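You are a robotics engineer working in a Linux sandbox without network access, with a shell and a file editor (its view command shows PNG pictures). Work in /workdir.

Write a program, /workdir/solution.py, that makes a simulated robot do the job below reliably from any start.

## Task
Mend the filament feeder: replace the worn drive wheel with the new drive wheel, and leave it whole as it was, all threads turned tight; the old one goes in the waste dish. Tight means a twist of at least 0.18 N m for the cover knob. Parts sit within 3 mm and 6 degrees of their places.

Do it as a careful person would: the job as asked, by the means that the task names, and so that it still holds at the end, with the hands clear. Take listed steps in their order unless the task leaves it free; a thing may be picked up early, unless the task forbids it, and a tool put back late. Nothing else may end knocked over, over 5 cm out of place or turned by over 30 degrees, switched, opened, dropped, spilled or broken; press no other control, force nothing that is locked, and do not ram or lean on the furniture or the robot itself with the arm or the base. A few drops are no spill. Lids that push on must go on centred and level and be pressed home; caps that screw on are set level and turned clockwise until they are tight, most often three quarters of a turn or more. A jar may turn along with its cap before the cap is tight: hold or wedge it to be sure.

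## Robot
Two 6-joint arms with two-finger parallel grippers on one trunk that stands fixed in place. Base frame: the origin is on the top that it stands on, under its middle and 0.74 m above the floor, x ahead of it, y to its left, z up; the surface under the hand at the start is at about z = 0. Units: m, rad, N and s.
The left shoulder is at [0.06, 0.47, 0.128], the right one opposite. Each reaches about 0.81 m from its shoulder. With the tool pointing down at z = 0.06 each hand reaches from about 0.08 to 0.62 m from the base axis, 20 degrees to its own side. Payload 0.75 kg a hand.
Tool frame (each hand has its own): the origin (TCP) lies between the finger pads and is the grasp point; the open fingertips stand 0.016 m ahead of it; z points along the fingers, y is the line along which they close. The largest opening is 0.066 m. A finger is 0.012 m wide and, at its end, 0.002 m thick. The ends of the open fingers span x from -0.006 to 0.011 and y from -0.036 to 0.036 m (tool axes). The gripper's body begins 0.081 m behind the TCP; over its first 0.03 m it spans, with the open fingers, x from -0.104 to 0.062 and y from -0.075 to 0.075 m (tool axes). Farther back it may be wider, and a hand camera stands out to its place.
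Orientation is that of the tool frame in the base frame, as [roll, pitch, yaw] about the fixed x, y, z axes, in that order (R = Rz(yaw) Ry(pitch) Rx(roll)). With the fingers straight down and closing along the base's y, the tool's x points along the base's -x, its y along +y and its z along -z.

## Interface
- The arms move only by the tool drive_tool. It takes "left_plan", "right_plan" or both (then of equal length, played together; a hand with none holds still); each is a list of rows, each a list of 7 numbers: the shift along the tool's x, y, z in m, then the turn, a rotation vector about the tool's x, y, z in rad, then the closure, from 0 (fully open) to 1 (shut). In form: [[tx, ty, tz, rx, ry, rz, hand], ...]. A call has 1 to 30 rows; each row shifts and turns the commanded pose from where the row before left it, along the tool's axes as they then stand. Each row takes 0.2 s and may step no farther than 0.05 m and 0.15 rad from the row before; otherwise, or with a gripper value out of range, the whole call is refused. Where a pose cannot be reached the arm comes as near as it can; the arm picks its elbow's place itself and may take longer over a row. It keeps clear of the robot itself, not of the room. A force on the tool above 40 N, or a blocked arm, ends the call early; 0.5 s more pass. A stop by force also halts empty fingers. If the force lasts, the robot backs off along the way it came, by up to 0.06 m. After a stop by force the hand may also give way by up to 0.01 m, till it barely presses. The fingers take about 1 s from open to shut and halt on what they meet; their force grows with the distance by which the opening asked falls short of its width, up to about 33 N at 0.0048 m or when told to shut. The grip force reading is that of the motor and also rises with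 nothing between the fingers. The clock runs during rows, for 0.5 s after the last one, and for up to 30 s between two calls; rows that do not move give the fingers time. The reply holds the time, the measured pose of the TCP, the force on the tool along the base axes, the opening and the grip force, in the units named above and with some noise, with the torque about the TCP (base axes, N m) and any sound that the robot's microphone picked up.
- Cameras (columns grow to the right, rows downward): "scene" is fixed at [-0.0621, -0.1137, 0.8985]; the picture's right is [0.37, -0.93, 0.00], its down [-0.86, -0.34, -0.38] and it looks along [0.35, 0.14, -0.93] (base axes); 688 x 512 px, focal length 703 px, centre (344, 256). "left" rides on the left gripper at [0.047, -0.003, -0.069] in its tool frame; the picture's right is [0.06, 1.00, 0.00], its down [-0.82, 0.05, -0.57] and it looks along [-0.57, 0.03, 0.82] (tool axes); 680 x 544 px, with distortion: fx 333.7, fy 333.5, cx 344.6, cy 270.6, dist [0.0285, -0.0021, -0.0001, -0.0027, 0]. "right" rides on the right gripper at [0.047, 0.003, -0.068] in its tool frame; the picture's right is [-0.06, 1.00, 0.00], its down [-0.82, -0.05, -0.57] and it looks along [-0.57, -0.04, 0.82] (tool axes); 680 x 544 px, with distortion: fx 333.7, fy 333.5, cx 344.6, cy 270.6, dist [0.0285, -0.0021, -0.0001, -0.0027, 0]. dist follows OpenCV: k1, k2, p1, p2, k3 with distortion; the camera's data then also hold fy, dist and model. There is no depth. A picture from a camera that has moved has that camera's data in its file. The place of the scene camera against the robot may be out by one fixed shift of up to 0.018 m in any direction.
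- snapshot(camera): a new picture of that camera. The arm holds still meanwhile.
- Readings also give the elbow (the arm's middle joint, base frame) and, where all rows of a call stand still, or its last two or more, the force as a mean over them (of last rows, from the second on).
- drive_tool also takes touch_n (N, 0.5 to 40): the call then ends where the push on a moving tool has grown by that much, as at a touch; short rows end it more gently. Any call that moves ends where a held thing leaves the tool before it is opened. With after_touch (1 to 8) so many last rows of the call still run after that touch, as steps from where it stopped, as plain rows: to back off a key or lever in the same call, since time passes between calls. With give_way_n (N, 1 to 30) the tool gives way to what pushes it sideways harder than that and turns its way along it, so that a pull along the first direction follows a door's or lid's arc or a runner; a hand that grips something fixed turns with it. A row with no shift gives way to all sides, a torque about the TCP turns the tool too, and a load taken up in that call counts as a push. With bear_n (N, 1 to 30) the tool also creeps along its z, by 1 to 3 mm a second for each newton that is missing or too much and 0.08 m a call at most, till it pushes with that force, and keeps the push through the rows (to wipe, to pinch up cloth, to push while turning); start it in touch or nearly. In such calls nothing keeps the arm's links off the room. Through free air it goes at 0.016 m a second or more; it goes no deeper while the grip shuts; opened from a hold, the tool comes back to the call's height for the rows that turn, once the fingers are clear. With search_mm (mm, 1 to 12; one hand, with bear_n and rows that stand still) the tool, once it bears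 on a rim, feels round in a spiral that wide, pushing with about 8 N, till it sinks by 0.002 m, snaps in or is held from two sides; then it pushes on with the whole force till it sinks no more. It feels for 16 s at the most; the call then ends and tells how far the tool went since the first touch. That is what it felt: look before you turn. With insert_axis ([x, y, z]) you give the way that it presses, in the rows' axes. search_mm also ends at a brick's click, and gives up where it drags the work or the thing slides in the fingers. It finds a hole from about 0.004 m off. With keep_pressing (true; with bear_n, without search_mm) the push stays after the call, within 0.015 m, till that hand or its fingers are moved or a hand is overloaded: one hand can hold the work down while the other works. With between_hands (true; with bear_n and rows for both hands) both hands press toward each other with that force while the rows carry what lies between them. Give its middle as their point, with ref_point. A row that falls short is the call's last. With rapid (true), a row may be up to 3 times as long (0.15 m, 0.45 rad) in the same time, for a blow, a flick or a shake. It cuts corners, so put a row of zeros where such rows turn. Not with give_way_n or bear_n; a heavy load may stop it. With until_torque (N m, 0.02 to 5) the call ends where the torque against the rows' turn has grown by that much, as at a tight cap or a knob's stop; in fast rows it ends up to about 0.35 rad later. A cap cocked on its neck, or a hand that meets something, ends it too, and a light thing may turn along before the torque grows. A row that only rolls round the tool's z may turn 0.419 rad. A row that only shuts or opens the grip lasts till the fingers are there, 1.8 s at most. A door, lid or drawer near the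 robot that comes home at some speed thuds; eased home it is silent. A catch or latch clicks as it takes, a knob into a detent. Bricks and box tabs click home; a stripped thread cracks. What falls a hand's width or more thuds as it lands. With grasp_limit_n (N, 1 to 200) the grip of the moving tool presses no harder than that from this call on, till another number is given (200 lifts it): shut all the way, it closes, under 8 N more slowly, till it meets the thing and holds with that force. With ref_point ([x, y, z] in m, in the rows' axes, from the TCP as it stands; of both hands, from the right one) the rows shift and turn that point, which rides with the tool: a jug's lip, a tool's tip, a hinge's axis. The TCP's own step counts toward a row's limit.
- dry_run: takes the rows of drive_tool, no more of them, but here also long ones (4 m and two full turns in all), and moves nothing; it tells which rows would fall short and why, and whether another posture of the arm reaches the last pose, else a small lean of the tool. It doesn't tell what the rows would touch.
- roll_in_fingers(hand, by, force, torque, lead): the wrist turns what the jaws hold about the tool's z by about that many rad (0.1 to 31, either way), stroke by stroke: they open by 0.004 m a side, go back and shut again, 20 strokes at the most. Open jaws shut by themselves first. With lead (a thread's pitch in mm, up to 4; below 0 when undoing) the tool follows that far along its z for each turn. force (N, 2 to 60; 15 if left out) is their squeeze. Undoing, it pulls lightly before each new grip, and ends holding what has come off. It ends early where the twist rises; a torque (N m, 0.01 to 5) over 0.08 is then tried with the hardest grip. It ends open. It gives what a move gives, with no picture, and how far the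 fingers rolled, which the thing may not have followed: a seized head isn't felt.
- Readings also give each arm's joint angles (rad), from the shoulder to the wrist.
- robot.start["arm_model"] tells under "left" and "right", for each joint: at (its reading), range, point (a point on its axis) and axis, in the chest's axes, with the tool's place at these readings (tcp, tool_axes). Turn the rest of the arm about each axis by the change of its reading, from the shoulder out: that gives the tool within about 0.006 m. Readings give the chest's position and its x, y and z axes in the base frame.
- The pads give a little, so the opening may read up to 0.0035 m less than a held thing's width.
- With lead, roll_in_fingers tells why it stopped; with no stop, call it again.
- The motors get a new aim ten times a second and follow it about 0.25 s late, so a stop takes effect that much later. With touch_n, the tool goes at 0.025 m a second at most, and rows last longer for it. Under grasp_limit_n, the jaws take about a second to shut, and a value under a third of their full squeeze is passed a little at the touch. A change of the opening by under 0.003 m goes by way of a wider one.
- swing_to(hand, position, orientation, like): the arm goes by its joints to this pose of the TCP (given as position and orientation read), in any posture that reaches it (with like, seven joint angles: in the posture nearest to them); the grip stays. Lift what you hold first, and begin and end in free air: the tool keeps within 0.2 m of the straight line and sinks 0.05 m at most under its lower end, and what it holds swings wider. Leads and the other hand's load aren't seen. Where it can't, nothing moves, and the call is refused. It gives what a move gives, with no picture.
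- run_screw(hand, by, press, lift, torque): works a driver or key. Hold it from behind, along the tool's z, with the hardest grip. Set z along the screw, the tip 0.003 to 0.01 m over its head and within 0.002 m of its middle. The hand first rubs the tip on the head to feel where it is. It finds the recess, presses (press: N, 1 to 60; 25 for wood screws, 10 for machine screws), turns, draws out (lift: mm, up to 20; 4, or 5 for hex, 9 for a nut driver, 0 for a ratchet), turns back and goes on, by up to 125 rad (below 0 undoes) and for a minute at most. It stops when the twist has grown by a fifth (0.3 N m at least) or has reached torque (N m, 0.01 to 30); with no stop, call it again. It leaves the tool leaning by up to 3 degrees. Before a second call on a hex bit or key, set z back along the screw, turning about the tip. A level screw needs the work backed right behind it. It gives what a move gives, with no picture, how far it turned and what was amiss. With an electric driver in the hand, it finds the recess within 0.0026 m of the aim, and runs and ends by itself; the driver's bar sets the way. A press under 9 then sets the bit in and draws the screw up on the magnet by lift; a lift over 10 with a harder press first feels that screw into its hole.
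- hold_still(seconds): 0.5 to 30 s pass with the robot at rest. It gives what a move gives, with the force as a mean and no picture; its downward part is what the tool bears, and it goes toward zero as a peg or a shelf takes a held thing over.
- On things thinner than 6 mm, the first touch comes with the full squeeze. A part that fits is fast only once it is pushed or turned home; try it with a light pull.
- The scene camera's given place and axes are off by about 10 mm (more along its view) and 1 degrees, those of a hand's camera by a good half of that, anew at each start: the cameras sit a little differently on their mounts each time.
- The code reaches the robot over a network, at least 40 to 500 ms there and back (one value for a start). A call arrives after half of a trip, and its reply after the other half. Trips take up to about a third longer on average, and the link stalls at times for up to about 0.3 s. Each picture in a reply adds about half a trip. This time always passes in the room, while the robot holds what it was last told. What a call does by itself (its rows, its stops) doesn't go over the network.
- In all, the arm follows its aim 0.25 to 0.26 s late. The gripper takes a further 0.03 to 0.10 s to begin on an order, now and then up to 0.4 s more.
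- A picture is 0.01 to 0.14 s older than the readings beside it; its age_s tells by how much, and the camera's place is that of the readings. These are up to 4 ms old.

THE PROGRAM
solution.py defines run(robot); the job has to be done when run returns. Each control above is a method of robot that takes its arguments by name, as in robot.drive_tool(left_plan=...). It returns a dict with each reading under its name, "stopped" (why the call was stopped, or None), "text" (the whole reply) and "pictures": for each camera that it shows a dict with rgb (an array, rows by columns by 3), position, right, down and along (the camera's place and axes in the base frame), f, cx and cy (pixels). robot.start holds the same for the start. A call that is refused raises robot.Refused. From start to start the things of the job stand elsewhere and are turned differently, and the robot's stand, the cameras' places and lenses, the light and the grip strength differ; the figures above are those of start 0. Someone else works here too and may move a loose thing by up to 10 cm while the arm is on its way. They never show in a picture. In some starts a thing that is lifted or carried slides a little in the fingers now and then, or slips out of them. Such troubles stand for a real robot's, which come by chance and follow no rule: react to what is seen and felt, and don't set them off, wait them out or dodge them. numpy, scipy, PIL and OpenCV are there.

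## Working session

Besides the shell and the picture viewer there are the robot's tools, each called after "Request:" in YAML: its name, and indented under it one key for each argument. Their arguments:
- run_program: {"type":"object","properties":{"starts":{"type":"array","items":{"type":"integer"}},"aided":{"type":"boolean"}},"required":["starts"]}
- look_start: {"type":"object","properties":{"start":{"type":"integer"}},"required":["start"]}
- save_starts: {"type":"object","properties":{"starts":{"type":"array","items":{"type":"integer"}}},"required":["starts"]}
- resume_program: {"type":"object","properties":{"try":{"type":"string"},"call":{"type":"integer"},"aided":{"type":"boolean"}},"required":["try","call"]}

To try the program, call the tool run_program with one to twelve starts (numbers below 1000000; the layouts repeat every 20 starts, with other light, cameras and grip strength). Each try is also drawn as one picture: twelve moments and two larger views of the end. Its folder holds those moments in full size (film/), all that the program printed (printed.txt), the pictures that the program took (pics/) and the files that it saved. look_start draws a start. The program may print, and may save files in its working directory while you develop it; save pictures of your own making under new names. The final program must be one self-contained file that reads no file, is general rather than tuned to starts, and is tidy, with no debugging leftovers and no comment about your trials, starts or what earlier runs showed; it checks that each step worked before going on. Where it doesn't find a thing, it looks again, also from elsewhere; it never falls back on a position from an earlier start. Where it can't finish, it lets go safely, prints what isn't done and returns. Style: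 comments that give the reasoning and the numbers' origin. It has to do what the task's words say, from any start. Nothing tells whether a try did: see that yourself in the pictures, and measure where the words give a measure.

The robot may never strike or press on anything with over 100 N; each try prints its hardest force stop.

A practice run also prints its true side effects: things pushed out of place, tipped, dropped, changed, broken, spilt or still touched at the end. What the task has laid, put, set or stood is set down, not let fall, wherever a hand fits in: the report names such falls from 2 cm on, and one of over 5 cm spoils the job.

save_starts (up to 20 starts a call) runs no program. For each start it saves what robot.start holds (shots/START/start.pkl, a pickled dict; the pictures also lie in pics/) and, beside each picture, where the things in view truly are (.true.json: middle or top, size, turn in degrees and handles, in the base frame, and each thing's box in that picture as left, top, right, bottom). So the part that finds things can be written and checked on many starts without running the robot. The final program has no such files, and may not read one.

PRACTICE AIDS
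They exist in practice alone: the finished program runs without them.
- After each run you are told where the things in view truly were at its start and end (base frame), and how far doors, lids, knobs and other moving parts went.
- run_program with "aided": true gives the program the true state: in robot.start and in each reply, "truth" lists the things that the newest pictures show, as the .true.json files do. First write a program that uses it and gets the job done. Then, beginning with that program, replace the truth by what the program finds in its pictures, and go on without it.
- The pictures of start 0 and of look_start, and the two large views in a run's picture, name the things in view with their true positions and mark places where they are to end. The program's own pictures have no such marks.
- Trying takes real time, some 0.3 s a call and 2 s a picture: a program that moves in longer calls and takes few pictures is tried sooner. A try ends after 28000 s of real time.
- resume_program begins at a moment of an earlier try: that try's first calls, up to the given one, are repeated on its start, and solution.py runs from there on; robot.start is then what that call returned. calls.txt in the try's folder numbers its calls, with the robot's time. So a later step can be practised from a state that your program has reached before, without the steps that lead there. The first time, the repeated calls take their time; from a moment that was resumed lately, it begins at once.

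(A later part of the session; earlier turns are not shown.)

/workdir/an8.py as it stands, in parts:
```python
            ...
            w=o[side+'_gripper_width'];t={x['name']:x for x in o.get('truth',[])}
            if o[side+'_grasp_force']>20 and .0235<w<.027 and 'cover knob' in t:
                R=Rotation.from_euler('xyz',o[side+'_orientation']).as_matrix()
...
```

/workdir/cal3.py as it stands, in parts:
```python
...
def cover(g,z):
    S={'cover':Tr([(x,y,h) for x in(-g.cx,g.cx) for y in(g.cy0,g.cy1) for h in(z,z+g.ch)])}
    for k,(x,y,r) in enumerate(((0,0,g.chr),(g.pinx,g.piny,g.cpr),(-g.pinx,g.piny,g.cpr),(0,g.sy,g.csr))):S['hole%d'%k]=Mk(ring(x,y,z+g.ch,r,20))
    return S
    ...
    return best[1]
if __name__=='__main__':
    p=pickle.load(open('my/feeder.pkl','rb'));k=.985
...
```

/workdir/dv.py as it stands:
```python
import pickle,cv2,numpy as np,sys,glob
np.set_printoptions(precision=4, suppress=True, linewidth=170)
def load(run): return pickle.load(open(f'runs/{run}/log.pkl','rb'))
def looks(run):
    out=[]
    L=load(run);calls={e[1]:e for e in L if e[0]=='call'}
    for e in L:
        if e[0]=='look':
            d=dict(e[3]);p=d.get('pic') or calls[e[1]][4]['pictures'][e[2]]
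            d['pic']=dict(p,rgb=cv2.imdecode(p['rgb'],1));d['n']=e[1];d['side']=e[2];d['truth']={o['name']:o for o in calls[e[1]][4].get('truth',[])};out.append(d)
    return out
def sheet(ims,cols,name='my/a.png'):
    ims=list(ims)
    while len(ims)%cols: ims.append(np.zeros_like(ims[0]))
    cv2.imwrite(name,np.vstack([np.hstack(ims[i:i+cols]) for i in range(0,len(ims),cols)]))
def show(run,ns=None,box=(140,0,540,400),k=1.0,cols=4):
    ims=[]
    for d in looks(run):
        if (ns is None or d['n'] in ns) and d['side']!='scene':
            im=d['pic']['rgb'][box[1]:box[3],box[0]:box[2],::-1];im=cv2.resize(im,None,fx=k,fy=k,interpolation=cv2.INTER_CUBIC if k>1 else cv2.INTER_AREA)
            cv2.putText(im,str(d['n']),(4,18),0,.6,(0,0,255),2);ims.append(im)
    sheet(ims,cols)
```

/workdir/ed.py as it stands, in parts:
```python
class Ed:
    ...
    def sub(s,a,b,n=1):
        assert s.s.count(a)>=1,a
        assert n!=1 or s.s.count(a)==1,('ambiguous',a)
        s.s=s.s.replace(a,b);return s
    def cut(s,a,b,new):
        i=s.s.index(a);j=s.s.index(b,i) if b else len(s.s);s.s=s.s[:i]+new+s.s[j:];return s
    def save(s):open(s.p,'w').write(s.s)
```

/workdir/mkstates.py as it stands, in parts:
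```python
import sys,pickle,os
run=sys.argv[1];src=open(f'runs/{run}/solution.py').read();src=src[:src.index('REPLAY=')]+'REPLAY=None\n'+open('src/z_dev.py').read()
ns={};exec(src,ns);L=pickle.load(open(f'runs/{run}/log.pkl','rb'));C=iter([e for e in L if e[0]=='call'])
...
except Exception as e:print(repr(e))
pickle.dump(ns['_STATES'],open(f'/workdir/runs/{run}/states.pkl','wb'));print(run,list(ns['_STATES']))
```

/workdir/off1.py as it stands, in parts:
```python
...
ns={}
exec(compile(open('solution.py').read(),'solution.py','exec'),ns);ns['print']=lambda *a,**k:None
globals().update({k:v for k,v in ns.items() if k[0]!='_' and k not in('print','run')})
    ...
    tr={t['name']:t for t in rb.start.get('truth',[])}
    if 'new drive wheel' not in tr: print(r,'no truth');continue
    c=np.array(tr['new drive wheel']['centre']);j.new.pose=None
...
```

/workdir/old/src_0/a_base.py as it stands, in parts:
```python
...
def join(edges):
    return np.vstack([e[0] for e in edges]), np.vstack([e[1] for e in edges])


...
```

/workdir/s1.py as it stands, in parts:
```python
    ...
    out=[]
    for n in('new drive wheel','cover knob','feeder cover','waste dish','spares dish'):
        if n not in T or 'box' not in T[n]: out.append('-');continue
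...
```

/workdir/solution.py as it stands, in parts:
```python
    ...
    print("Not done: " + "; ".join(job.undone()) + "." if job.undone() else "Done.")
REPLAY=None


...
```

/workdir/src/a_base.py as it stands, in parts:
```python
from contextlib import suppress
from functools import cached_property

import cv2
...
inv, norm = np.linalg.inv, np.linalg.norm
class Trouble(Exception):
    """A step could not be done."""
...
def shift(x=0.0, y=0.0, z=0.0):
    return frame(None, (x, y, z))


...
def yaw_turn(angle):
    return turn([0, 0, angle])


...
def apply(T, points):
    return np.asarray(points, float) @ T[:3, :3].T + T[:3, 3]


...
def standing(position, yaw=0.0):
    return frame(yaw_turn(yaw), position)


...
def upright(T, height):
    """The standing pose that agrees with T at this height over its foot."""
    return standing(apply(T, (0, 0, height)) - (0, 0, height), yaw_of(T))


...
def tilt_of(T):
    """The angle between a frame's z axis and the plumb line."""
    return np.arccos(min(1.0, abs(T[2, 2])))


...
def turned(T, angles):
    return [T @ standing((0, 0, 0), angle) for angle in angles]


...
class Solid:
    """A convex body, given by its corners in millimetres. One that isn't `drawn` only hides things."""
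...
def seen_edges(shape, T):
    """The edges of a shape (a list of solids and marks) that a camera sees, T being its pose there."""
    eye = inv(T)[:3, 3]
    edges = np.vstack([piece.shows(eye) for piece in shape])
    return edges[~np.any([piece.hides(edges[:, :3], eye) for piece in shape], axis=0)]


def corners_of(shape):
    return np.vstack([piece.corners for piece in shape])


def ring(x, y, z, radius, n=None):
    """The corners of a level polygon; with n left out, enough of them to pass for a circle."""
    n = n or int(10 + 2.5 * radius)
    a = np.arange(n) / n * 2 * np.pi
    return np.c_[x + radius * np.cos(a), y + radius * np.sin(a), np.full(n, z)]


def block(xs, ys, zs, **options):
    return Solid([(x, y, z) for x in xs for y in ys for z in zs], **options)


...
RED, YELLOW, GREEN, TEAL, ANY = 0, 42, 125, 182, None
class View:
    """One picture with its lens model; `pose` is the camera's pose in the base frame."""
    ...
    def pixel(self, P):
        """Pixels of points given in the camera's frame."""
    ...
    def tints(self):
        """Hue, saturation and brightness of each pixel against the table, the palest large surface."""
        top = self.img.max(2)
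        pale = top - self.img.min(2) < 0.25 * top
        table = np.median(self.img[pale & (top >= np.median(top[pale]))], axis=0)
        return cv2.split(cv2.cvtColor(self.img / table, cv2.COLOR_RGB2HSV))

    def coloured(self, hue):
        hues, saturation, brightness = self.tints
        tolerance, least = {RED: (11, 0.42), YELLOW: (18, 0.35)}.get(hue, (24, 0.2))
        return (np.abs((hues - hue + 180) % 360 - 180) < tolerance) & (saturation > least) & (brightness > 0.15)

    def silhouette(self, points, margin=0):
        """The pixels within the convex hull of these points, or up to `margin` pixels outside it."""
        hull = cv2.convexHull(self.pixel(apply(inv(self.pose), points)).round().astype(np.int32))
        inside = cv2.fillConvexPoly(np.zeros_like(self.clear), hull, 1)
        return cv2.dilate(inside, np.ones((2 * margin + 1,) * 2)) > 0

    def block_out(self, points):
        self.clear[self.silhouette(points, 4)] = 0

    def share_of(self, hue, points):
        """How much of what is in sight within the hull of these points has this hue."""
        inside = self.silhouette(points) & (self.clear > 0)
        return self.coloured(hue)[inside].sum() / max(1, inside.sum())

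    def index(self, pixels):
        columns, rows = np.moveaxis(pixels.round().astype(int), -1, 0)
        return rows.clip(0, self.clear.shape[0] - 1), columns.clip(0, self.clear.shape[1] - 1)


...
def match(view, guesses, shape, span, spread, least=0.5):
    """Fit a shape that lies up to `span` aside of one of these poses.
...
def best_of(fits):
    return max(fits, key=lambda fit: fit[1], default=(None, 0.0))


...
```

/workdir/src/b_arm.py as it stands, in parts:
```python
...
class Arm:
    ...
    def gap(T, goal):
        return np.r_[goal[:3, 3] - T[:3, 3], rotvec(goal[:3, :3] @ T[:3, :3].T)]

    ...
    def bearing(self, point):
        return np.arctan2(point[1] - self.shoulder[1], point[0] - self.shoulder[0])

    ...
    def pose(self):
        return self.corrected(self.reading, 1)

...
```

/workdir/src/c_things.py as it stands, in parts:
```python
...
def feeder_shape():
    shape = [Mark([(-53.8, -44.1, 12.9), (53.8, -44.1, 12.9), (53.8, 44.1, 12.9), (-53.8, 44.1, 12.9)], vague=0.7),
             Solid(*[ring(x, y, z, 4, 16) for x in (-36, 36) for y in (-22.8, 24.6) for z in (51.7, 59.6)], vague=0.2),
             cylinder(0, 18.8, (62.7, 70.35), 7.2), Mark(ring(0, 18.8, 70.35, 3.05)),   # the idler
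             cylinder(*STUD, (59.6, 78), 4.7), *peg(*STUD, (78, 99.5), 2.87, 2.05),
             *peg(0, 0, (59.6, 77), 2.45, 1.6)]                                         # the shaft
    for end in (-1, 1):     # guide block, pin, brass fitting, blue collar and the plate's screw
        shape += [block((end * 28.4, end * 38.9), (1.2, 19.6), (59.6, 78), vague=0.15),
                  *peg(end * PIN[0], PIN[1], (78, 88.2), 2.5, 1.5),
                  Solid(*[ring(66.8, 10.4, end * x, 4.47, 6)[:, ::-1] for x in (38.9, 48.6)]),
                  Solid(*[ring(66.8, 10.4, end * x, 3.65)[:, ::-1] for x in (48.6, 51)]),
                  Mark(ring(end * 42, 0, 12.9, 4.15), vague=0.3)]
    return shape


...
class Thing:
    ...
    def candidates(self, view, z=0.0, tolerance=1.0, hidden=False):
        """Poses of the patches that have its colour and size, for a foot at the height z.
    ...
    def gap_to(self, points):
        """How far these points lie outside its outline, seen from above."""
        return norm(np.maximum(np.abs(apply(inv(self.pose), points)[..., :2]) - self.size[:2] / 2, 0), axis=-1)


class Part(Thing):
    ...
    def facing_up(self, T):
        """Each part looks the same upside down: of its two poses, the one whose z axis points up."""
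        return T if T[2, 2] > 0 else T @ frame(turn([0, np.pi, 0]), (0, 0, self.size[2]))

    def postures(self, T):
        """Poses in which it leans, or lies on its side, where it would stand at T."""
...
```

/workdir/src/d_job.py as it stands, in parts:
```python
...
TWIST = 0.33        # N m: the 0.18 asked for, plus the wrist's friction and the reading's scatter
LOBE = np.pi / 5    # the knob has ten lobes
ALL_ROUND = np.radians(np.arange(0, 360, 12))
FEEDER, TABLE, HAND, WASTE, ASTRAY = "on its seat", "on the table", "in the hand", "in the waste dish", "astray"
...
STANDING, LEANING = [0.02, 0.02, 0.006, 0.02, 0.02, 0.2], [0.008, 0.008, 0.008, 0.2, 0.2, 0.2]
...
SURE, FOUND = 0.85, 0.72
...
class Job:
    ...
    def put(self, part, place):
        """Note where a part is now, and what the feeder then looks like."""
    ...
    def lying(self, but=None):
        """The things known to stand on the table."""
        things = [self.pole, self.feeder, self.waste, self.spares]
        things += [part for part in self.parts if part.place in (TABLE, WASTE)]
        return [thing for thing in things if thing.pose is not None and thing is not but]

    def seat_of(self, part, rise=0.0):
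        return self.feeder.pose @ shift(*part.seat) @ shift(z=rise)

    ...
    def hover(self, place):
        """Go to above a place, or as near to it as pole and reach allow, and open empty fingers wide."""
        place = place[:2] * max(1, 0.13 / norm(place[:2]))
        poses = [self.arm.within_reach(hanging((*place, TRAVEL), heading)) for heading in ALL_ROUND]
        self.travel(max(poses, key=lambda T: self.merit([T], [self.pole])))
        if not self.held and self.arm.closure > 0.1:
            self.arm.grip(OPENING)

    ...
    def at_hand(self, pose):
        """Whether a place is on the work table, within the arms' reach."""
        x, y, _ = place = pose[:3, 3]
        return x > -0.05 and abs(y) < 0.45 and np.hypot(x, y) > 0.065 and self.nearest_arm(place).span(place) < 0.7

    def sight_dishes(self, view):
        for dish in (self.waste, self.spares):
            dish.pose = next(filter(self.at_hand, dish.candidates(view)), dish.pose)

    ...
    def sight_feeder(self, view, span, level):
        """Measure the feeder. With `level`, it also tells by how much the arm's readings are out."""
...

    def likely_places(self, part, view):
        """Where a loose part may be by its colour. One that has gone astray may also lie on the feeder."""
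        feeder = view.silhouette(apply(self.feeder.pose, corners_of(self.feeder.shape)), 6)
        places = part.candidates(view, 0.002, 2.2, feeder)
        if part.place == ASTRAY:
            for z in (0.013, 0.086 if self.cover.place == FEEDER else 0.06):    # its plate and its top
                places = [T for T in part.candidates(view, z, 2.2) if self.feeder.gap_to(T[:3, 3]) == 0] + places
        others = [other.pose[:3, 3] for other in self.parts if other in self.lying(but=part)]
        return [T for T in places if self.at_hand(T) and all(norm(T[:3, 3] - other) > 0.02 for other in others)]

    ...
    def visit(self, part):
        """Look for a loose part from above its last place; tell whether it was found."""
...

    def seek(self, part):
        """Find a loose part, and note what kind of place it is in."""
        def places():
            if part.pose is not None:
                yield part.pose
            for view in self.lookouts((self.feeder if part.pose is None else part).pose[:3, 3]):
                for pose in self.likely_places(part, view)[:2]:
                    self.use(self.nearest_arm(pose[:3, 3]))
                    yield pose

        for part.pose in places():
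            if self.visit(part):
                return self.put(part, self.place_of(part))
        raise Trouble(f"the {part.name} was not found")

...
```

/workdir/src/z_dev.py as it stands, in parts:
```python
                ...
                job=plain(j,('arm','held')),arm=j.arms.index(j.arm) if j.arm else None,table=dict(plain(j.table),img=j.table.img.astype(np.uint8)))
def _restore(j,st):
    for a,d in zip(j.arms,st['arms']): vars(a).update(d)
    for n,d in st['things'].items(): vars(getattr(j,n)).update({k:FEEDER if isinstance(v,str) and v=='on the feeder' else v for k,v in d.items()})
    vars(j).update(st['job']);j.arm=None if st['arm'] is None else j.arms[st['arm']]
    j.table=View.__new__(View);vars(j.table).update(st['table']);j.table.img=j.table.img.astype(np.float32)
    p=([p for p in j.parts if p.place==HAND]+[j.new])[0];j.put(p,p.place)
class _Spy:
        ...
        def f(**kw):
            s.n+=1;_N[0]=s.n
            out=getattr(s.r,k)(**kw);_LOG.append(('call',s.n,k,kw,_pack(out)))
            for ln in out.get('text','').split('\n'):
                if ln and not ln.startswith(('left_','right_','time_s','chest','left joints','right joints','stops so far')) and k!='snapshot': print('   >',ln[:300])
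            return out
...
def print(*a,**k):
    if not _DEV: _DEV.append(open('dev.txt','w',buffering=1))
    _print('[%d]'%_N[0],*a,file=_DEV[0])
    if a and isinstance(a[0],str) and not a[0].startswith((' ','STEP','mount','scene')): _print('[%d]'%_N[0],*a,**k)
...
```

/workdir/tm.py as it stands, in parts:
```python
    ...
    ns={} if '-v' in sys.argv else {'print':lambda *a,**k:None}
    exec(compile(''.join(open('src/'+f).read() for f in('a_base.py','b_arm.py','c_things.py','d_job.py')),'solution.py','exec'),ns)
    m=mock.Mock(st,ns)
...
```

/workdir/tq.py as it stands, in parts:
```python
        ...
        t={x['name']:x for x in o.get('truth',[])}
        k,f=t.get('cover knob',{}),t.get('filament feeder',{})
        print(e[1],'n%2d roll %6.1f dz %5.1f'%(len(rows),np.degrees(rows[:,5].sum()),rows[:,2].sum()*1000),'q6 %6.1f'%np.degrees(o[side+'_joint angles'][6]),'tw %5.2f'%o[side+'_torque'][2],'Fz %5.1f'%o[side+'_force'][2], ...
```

View /workdir/my/a.png

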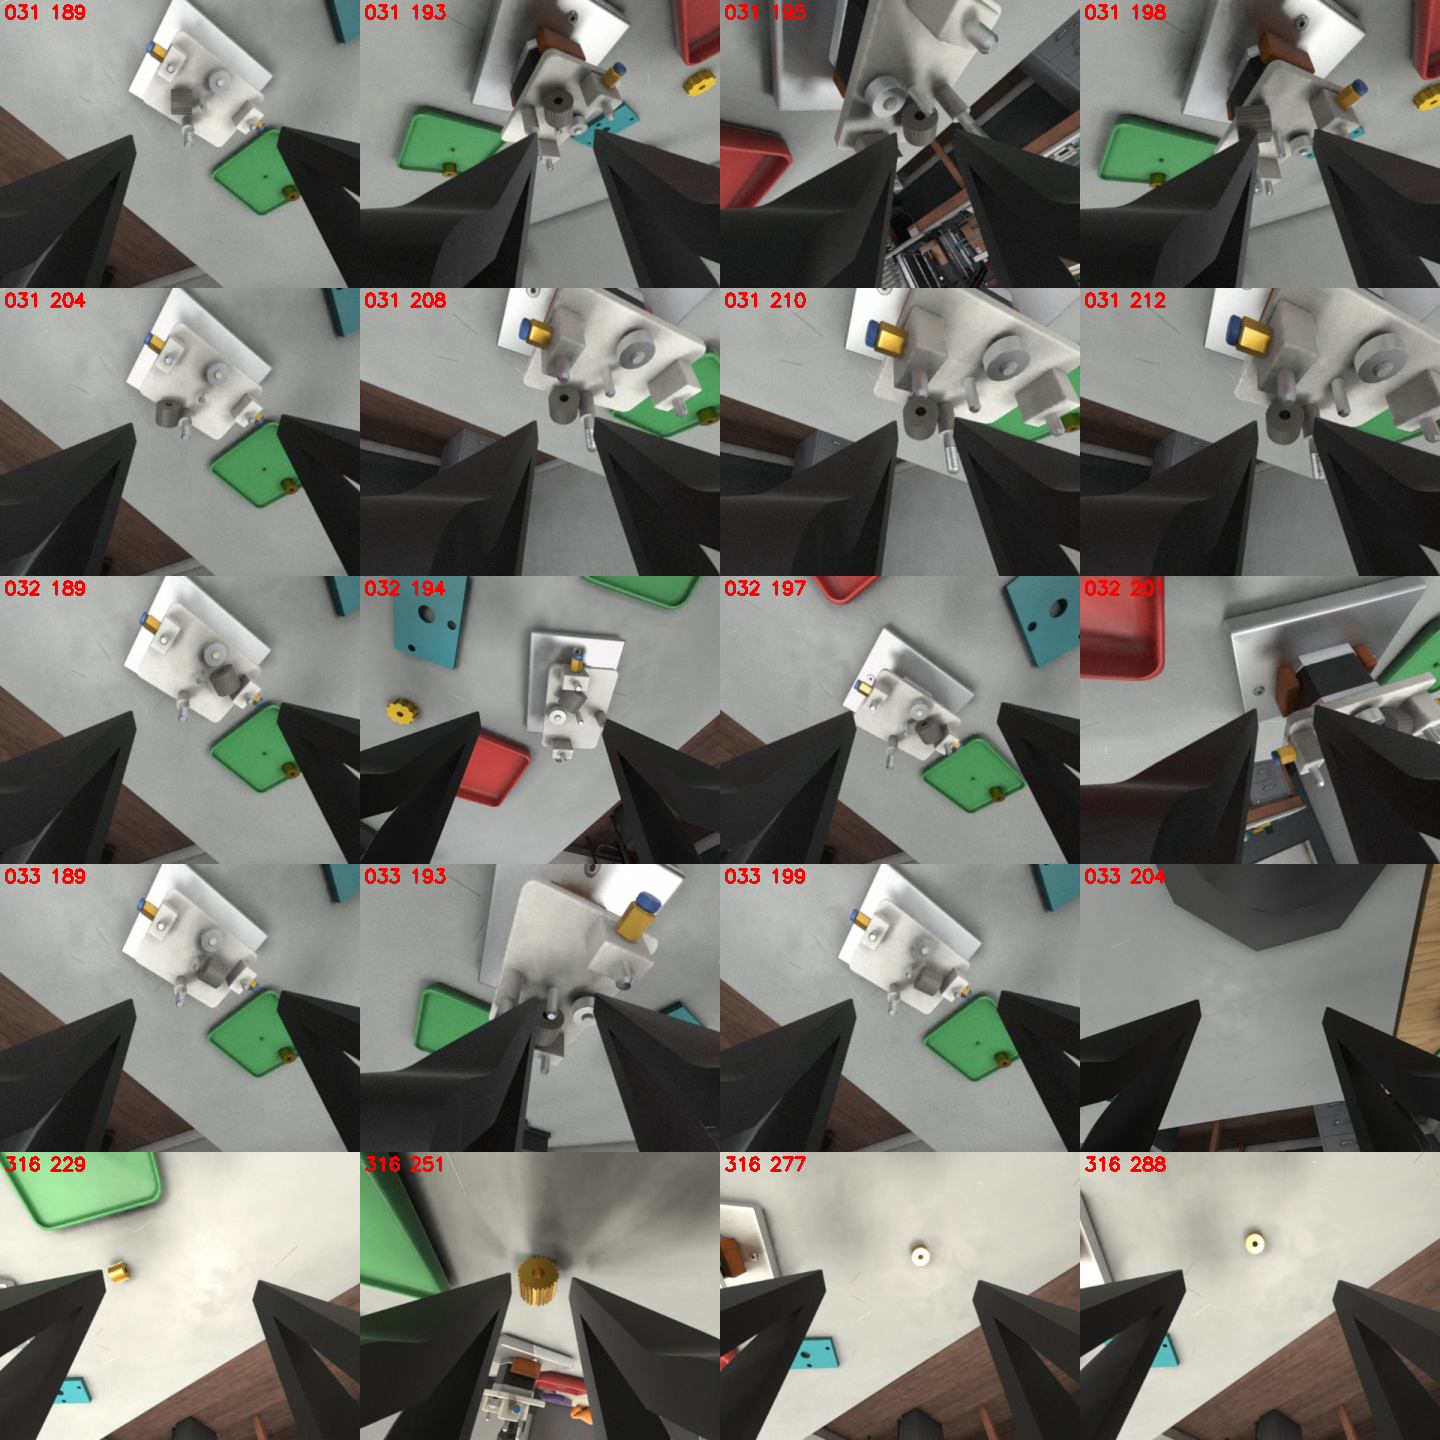

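```bash
cd /workdir && cat ed.py; python3 -c "
from dv import *
L={d['n']:d for d in looks('030_start118')};a=L[200]['pic']['rgb'][0:260,200:520,::-1]
L={d['n']:d for d in looks('032_start118')};b=L[201]['pic']['rgb'][0:260,340:660,::-1]
L={d['n']:d for d in looks('031_start118')};c=L[193]['pic']['rgb'][0:260,200:520,::-1];d=L[195]['pic']['rgb'][0:260,100:420,::-1]
sheet([cv2.resize(x,None,fx=2,fy=2,interpolation=cv2.INTER_CUBIC) for x in (a,b,c,d)],2)
"
```

```text
class Ed:
    def __init__(s,p):s.p='/workdir/src/'+p;s.s=open(s.p).read()
    def sub(s,a,b,n=1):
        assert s.s.count(a)>=1,a
        assert n!=1 or s.s.count(a)==1,('ambiguous',a)
        s.s=s.s.replace(a,b);return s
    def cut(s,a,b,new):
        i=s.s.index(a);j=s.s.index(b,i) if b else len(s.s);s.s=s.s[:i]+new+s.s[j:];return s
    def save(s):open(s.p,'w').write(s.s)
```

View /workdir/my/a.png

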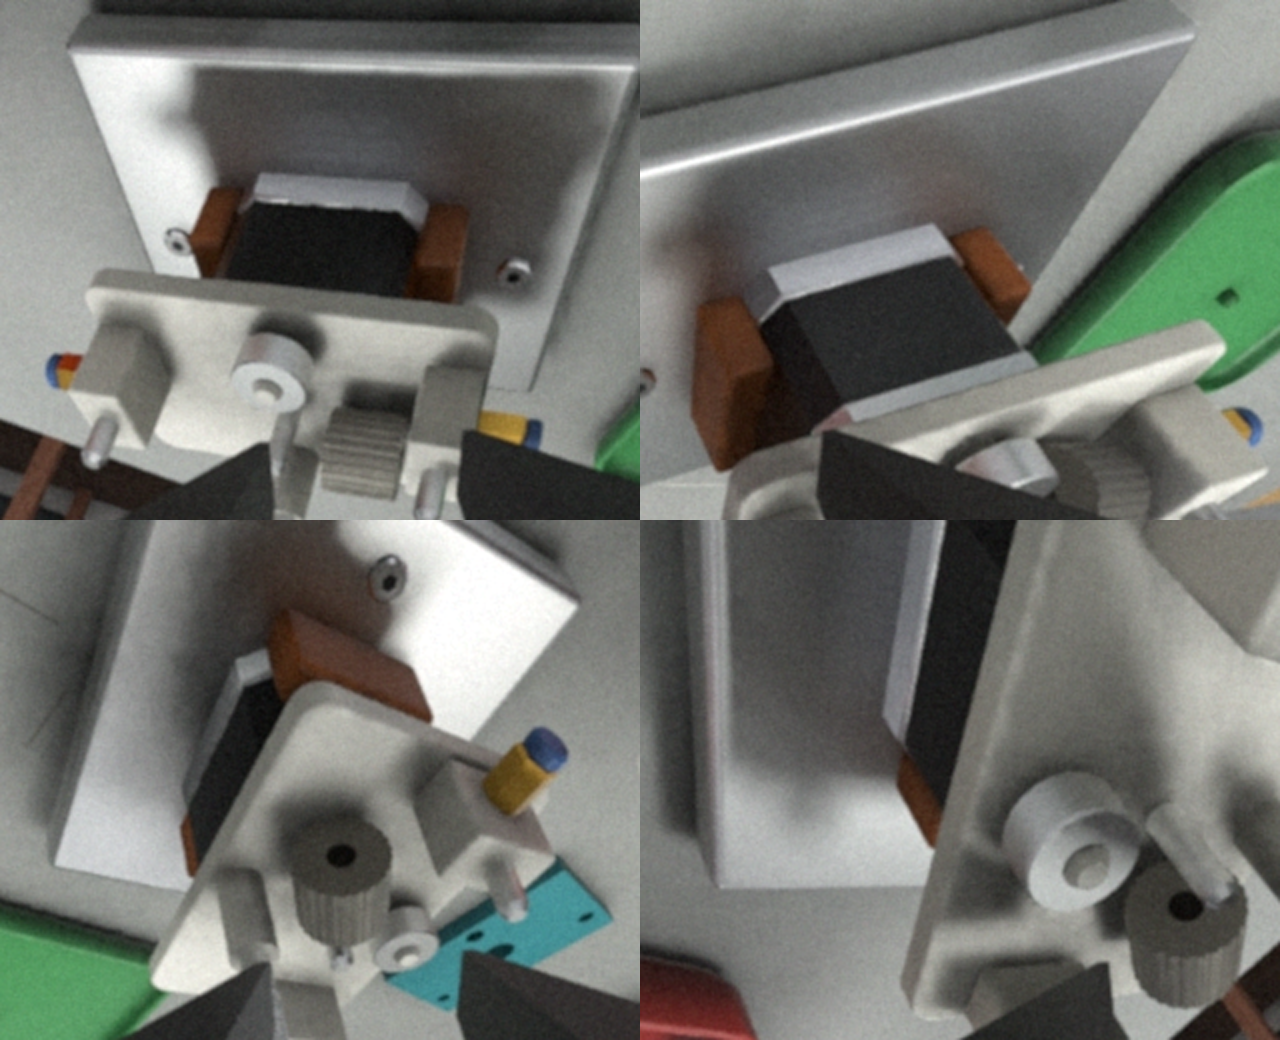

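```bash
cd /workdir && python3 - <<'EOF'
from ed import Ed
Ed('a_base.py').sub("from contextlib import suppress\n","from contextlib import suppress\nfrom copy import copy\n").sub('''    def share_of(self, hue, points):
        """How much of what is in sight within the hull of these points has this hue."""
        inside = self.silhouette(points) & (self.clear > 0)
''','''    def without(self, shape, T, z):
        """This picture less the edges of a shape at the pose T, and less its pieces that reach above z."""
        view, lines, seen = copy(self), np.zeros_like(self.clear), inv(self.pose) @ T
        lines[self.index(self.pixel(apply(seen, seen_edges(shape, seen)[:, :3])))] = 1
        view.clear = self.clear * (cv2.dilate(lines, np.ones((7, 7))) == 0)
        for corners in (apply(T, piece.corners) for piece in shape):
            if corners[:, 2].max() > z:
                view.block_out(corners)
        return view

    def share_of(self, hue, points):
        """How much of what is in sight within the hull of these points has this hue, glare aside."""
        glare = (self.tints[2] > 1) & ~self.coloured(hue)
        inside = self.silhouette(points) & (self.clear > 0) & ~glare
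''').save()
Ed('c_things.py').sub('''             Solid(*[ring(x, y, z, 4, 16)''','''             block((-30, 30), (-21, 21), (12.9, 51.7), drawn=False),                    # the motor
             Solid(*[ring(x, y, z, 4, 16)''').save()
EOF
cat > off2.py <<'EOF'
"""offline benchmark of Job.visit on hover pictures with a loose part"""
import sys,glob,pickle,time,numpy as np,cv2
from dv import load,looks
ns={}
src=''.join(open('src/'+f).read() for f in('a_base.py','b_arm.py','c_things.py','d_job.py'))+'REPLAY=None\n'+open('src/z_dev.py').read()
exec(compile(src,'solution.py','exec'),ns);V='-v' in sys.argv
ns['print']=print if V else (lambda *a,**k:None)
globals().update({k:v for k,v in ns.items() if k[0]!='_' and k not in('print','run')})
np.set_printoptions(precision=1,suppress=True,linewidth=160)
NAMES=dict(worn='worn drive wheel',new='new drive wheel',knob='cover knob',cover='feeder cover')
class R: Refused=Exception
def job(run,call):
    S=pickle.load(open(f'runs/{run}/states.pkl','rb'));rb=R();rb.start=ns['_unpack'](S['start']);j=Job(rb);ns['_restore'](j,S[max(k for k in S if k!='start' and k<=call)]);return j
def aim(j,d):
    a=j.arm=[a for a in j.arms if a.side==d['side']][0];a.reading=d['reading'];a.width=d['width'];a.mount=d['mount']
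    sw=yaw_turn(a.bearing(a.reading[:3,3]));g=a.gap(d['reading'],d['pose']);a.error=np.r_[sw.T@g[:3],sw.T@g[3:]]
    def look():
        v=View(d['pic']);v.pose=a.camera;return v
    a.look=look;j.hover=lambda p:None
def truth(d,name):
    t=d['truth'].get(NAMES[name]);f=d['truth'].get('filament feeder')
    if not t or not f: return None,None
    return apply(inv(standing((*f['centre'][:2],0),np.radians(f['yaw']))),t['centre']),t['tilt']
def test(j,d,name,tag):
    part=getattr(j,name);aim(j,d);t0=time.time();shares=[];s0=j.sight
    j.sight=lambda *a,**k:(shares.append(s0(*a,**k)),shares[-1])[1]
    ok=j.visit(part);p,tilt=truth(d,name);q=apply(inv(j.feeder.pose)@part.pose,part.middle)
    err=None if p is None else (q-p)*1000
    print(tag,d['n'],'true',None if p is None else p*1000,tilt,'| found',ok,np.round(shares,2).tolist(),'err',err,'tilt %.0f'%np.degrees(tilt_of(part.pose)),'%.0fs'%(time.time()-t0),'' if ok and err is not None and norm(err)<8 else 'WRONG' if ok else 'MISS',flush=True)
if __name__=='__main__':
    cases={'021':[187,189,191],'022':[187,189,191],'023':[187,189,191],'024':[187,189,191],'025':[187,189,191],'026':[187,189,191],'029':[189],'030':[189,194,208],'031':[189,204],'032':[189,194,197],'033':[189,199]}
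    sel=[a for a in sys.argv[1:] if a.isdigit()]
    for r,calls in cases.items():
        if sel and r not in sel: continue
        for d in looks(r+'_start118'):
            if d['n'] in calls:
                j=job('020_start118',180);j.worn.pose=standing(j.feeder.pose[:3,3]);j.put(j.worn,ASTRAY);test(j,d,'worn',r)
EOF
python3 off2.py
```

```text
021 187 true [-12.6   0.8  69. ] 90 | found True [0.65, 0.97] err [-0.   1.   1.5] tilt 89 2s 
021 189 true [-12.6   0.8  69. ] 90 | found True [0.64, 0.92] err [ 32.3 127.7 -58.9] tilt 81 1s WRONG
021 191 true [-12.6   0.8  69. ] 90 | found False [0.68, 0.68] err [ 12.6  -0.8 -61.6] tilt 0 1s MISS
022 187 true [ 0.2 -2.2 80. ] 24 | found True [0.6, 0.93] err [ 0.7 -0.1 -1. ] tilt 25 1s 
022 189 true [ 0.2 -2.2 80. ] 24 | found True [0.57, 0.93] err [ 21.2 129.  -67.8] tilt 89 1s WRONG
022 191 true [ 0.2 -2.2 80. ] 24 | found True [0.71, 0.99] err [-0.8 -0.4 -0.5] tilt 24 2s 
023 187 true [17.  23.3 68. ] 180 | found False [0.62, 0.72] err [-17.  -23.3 -60.6] tilt 0 1s MISS
023 189 true [17.  23.3 68. ] 180 | found True [0.69, 0.96] err [  3.8 103.6 -56.3] tilt 89 1s WRONG
023 191 true [17.  23.3 68. ] 180 | found True [0.92] err [-0.5 -0.2 -0.4] tilt 0 0s 
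024 187 true [18.8 17.2 69. ] 90 | found True [0.87] err [ -8.4  -1.7 -45. ] tilt 0 1s WRONG
024 189 true [18.8 17.2 69. ] 90 | found True [0.53, 0.79] err [  0.7 111.5 -58.5] tilt 82 1s WRONG
024 191 true [18.8 17.2 69. ] 90 | found True [0.67, 0.89] err [-0.6 -0.3  0.2] tilt 90 1s 
025 187 true [-23.3 -22.9  69. ] 90 | found True [0.65, 0.83] err [0.3 5.1 1.7] tilt 82 2s 
025 189 true [-23.3 -22.9  69. ] 90 | found True [0.71, 0.93] err [ 44.7 150.7 -58.8] tilt 89 1s WRONG
025 191 true [-23.3 -22.9  69. ] 90 | found True [0.69, 1.0] err [-0.4  0.9  1.8] tilt 89 1s 
026 187 true [-16.  -18.3  69. ] 90 | found True [0.85, 0.89] err [ 0.3  0.8 -0.6] tilt 88 2s 
026 189 true [-16.  -18.3  69. ] 90 | found True [0.7, 0.9] err [-0.2  0.6 -3.9] tilt 86 2s 
026 191 true [-16.  -18.3  69. ] 90 | found True [0.82, 0.9] err [-1.1  0.7  0.8] tilt 90 2s 
029 189 true [-1.1  2.6 80. ] 24 | found True [0.64, 0.95] err [ 1.9  0.3 -2.5] tilt 23 1s 
030 189 true [19.3 -0.3 69. ] 90 | found True [0.66, 0.75] err [-20.   16.2  -1.2] tilt 86 2s WRONG
030 194 true [19.3 -0.3 69. ] 90 | found True [0.55, 0.79] err [-0.5 23.  -3.2] tilt 84 2s WRONG
030 208 true [19.3 -0.3 69. ] 90 | found True [0.84, 0.91] err [-12.4   3.2 -50.3] tilt 21 2s WRONG
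031 189 true [-13.8  -7.4  69. ] 90 | found True [0.83, 0.97] err [-1.   0.9  2. ] tilt 87 2s 
031 204 true [-12.3 -25.2  69. ] 92 | found True [0.76, 0.85] err [-0.7  0.8  0.1] tilt 88 2s 
032 189 true [17.7  9.  69. ] 90 | found False [0.6, 0.64] err [-17.7  -9.  -61.6] tilt 0 1s MISS
032 194 true [17.7  9.  69. ] 90 | found False [0.67, 0.71] err [-17.7  -9.  -61.6] tilt 0 1s MISS
032 197 true [17.7  9.  69. ] 90 | found True [0.67, 0.79] err [-46.    2.9 -39. ] tilt 85 2s WRONG
033 189 true [14.7  1.6 69. ] 90 | found False [0.6, 0.66] err [-14.7  -1.6 -61.6] tilt 0 1s MISS
033 199 true [16.   1.9 69. ] 90 | found False [0.51, 0.7] err [-16.   -1.9 -61.6] tilt 0 1s MISS
```

```bash
cd /workdir && python3 - <<'EOF'
from ed import Ed
e=Ed('d_job.py')
e.cut("    def likely_places(self, part, view):","    def seek(self, part):",'''    def taken(self, place, but):
        """Whether another part stands at this place, as far as a look from afar can tell."""
        return any(norm(place - other.pose[:3, 3]) < 0.03 for other in self.parts if other in self.lying(but))

    def likely_places(self, part, view):
        """Where a loose part may be by its colour. One that has gone astray may also lie on the feeder."""
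        feeder = view.silhouette(apply(self.feeder.pose, corners_of(self.feeder.shape)), 6)
        places = part.candidates(view, 0.002, 2.2, feeder)
        if part.place == ASTRAY:
            for z in (PLATE, 0.086 if self.cover.place == FEEDER else DECK):
                places = [T for T in part.candidates(view, z, 2.2) if self.feeder.gap_to(T[:3, 3]) == 0] + places
        return [T for T in places if self.at_hand(T) and not self.taken(T[:3, 3], part)]

    def sight(self, part, view, searches):
        """Measure a loose part by the best of these searches (guesses, span, spread); give that fit's share."""
        def fits():
            for guesses, span, spread in searches:
                height = apply(guesses[0], part.middle)[2]
                bare = view.without(self.feeder.shape, self.feeder.pose, height + 0.025)
                T, share = match(bare, guesses, part.shape, span, spread)
                middle, corners = apply(T, part.middle), apply(T, corners_of(part.shape))
                # A smaller round thing nearer to the camera looks alike, and so do the two wheels but for the brass.
                yellow = view.share_of(YELLOW, corners) > 0.15
                print(f"   try {share:.2f}", middle * 1000, round(np.degrees(tilt_of(T))), round((middle[2] - height) * 1000), round(view.share_of(YELLOW, corners), 2))
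                if abs(middle[2] - height) < 0.018 and yellow == (YELLOW in part.hues) and not self.taken(middle, part):
                    yield T, share

        T, share = best_of(fits())
        print(f"  sight {part.name} {share:.2f}", T is not None and self.arm.gap(part.pose, T) * [1e3, 1e3, 1e3, 57, 57, 57])
        if share > FOUND:
            # The arm's readings lean by up to 6 degrees, so what leans by less than twice that stands.
            part.pose = upright(part.facing_up(T), part.size[2]) if tilt_of(T) < 0.2 else T
        return share

    def follow(self, part, span):
        """Measure a loose part afresh near its last pose."""
        spread = STANDING if tilt_of(part.pose) < 0.01 else LEANING
        if self.sight(part, self.look(), [([part.pose], span, spread)]) < FOUND:
            raise Trouble(f"the {part.name} is not where it was")

    def visit(self, part):
        """Look for a loose part from above its last place; tell whether it was found."""
        self.hover(part.pose[:3, 3])
        view, places = self.look(), [upright(part.pose, 0)]
        if part.place == ASTRAY and self.feeder.gap_to(part.pose[:3, 3]) < 0.03:
            self.sight_feeder(view, 0.025, True)
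            places += [self.seat_of(part)]
            if ANY in part.hues:    # a wheel's colour is lost among the shadows there: try the whole deck
                places += [self.feeder.pose @ shift(x, y, DECK) for x in np.arange(-2, 3) * 0.016 for y in (-0.017, 0, 0.017)]
        self.sight_dishes(view)
        places += self.likely_places(part, view)[:8]
        searches = [(turned(T, part.turns), 0.008, STANDING) for T in places]
        share = self.sight(part, view, searches)
        if share < SURE:
            share = self.sight(part, view, searches + [(part.postures(T), 0.008, LEANING) for T in places])
        part.pose = part.facing_up(part.pose)
        return share > FOUND

''')
e.sub("LOBE = np.pi / 5 ","PLATE, DECK = 0.013, 0.06   # heights of the feeder's base plate and of the deck under its cover\nLOBE = np.pi / 5 ")
e.save()
EOF
python3 off2.py
```

```text
021 187 true [-12.6   0.8  69. ] 90 | found True [0.64, 0.98] err [-0.7  0.4  1.3] tilt 89 5s 
021 189 true [-12.6   0.8  69. ] 90 | found True [0.65, 0.93] err [ 33.4 121.2 -58.8] tilt 88 5s WRONG
021 191 true [-12.6   0.8  69. ] 90 | found True [0.82, 0.95] err [-0.3  0.3  0.2] tilt 90 5s 
022 187 true [ 0.2 -2.2 80. ] 24 | found True [0.68, 0.93] err [ 0.1 -0.7 -1.2] tilt 24 5s 
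022 189 true [ 0.2 -2.2 80. ] 24 | found True [0.59, 0.97] err [ 20.2 123.7 -68.7] tilt 88 4s WRONG
022 191 true [ 0.2 -2.2 80. ] 24 | found True [0.77, 0.99] err [-0.5 -0.5 -0.8] tilt 25 5s 
023 187 true [17.  23.3 68. ] 180 | found True [0.95] err [ 0.  -0.3 -0.2] tilt 0 2s 
023 189 true [17.  23.3 68. ] 180 | found True [0.76, 0.96] err [  3.7  98.9 -57.7] tilt 88 6s WRONG
023 191 true [17.  23.3 68. ] 180 | found True [0.89] err [-0.  -0.3 -0.3] tilt 0 2s 
024 187 true [18.8 17.2 69. ] 90 | found True [0.7, 0.91] err [-0.7 -0.4  1.5] tilt 90 4s 
024 189 true [18.8 17.2 69. ] 90 | found True [0.64, 0.89] err [  1.8 104.7 -58.9] tilt 88 5s WRONG
024 191 true [18.8 17.2 69. ] 90 | found True [0.85, 0.95] err [-0.2 -0.3  1.1] tilt 90 5s 
025 187 true [-23.3 -22.9  69. ] 90 | found True [0.63, 0.86] err [-0.2  3.9 -0.2] tilt 81 5s 
025 189 true [-23.3 -22.9  69. ] 90 | found True [0.59, 0.93] err [ 44.  144.9 -58.9] tilt 88 5s WRONG
025 191 true [-23.3 -22.9  69. ] 90 | found True [0.89] err [24.3 43.2  1.7] tilt 0 2s WRONG
026 187 true [-16.  -18.3  69. ] 90 | found True [0.68, 0.82] err [-0.1  5.7 -1.2] tilt 80 6s 
026 189 true [-16.  -18.3  69. ] 90 | found True [0.71, 0.83] err [-1.3  3.4  3.3] tilt 84 5s 
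026 191 true [-16.  -18.3  69. ] 90 | found True [0.78, 0.92] err [-0.7  0.7  0.9] tilt 90 5s 
029 189 true [-1.1  2.6 80. ] 24 | found True [0.68, 0.91] err [ 0.4 -0.9 -1.4] tilt 24 4s 
030 189 true [19.3 -0.3 69. ] 90 | found True [0.71, 0.91] err [-1.1  0.   0.7] tilt 90 5s 
030 194 true [19.3 -0.3 69. ] 90 | found True [0.59, 0.87] err [-0.7 -0.4 -0.6] tilt 90 4s 
030 208 true [19.3 -0.3 69. ] 90 | found True [0.66, 0.93] err [-51.   19.5  -0.8] tilt 88 6s WRONG
031 189 true [-13.8  -7.4  69. ] 90 | found True [0.66, 0.97] err [-1.2  0.2  1.9] tilt 87 6s 
031 204 true [-12.3 -25.2  69. ] 92 | found True [0.78, 0.82] err [50.8 28.   2.9] tilt 57 6s WRONG
032 189 true [17.7  9.  69. ] 90 | found True [0.7, 0.97] err [-1.  -0.1  0.4] tilt 90 5s 
032 194 true [17.7  9.  69. ] 90 | found True [0.57, 0.8] err [-0.  -0.3  4.2] tilt 64 5s 
032 197 true [17.7  9.  69. ] 90 | found True [0.62, 0.95] err [-0.8 -0.3 -0.4] tilt 89 5s 
033 189 true [14.7  1.6 69. ] 90 | found True [0.58, 0.81] err [-0.4 -0.2  0.8] tilt 90 5s 
033 199 true [16.   1.9 69. ] 90 | found True [0.71, 0.91] err [-0.2 -0.8  2.6] tilt 68 4s 
```

```bash
cd /workdir && cat > off3.py <<'EOF'
from off2 import *
from dv import sheet
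def overlay(j,d,part,half=90,k=2.4):
    v=j.look();z=apply(part.pose,part.middle)[2];b=v.without(j.feeder.shape,j.feeder.pose,z+.025)
    T=inv(v.pose)@part.pose;px=v.pixel(apply(T,seen_edges(part.shape,T)[:,:3]));c=px.mean(0)
    im=d['pic']['rgb'][...,::-1].copy();im[b.clear==0]=im[b.clear==0]*.6+np.array([100,0,0])
    M=np.array([[k,0,k*(half-c[0])],[0,k,k*(half-c[1])]]);im=cv2.warpAffine(im,M,(int(2*half*k),)*2,flags=cv2.INTER_CUBIC)
    for p in (px-c+half)*k: cv2.circle(im,tuple(p.round().astype(int)),1,(0,0,255),-1)
    return im
if __name__=='__main__':
    ims=[]
    for a in sys.argv[1:]:
        r,n=a.split(':')
        for d in looks(r+'_start118'):
            if d['n']==int(n):
                j=job('020_start118',180);j.worn.pose=standing(j.feeder.pose[:3,3]);j.put(j.worn,ASTRAY);test(j,d,'worn',r);ims.append(overlay(j,d,j.worn))
    sheet(ims,3)
EOF
python3 off3.py 021:189 023:189 025:191 030:208 031:204 033:199
```

```text
021 189 true [-12.6   0.8  69. ] 90 | found True [0.65, 0.93] err [ 33.4 121.2 -58.8] tilt 88 6s WRONG
023 189 true [17.  23.3 68. ] 180 | found True [0.76, 0.96] err [  3.7  98.9 -57.7] tilt 88 6s WRONG
025 191 true [-23.3 -22.9  69. ] 90 | found True [0.89] err [24.3 43.2  1.7] tilt 0 2s WRONG
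030 208 true [19.3 -0.3 69. ] 90 | found True [0.66, 0.93] err [-51.   19.5  -0.8] tilt 88 7s WRONG
031 204 true [-12.3 -25.2  69. ] 92 | found True [0.78, 0.82] err [50.8 28.   2.9] tilt 57 6s WRONG
033 199 true [16.   1.9 69. ] 90 | found True [0.71, 0.91] err [-0.2 -0.8  2.6] tilt 68 4s 
```

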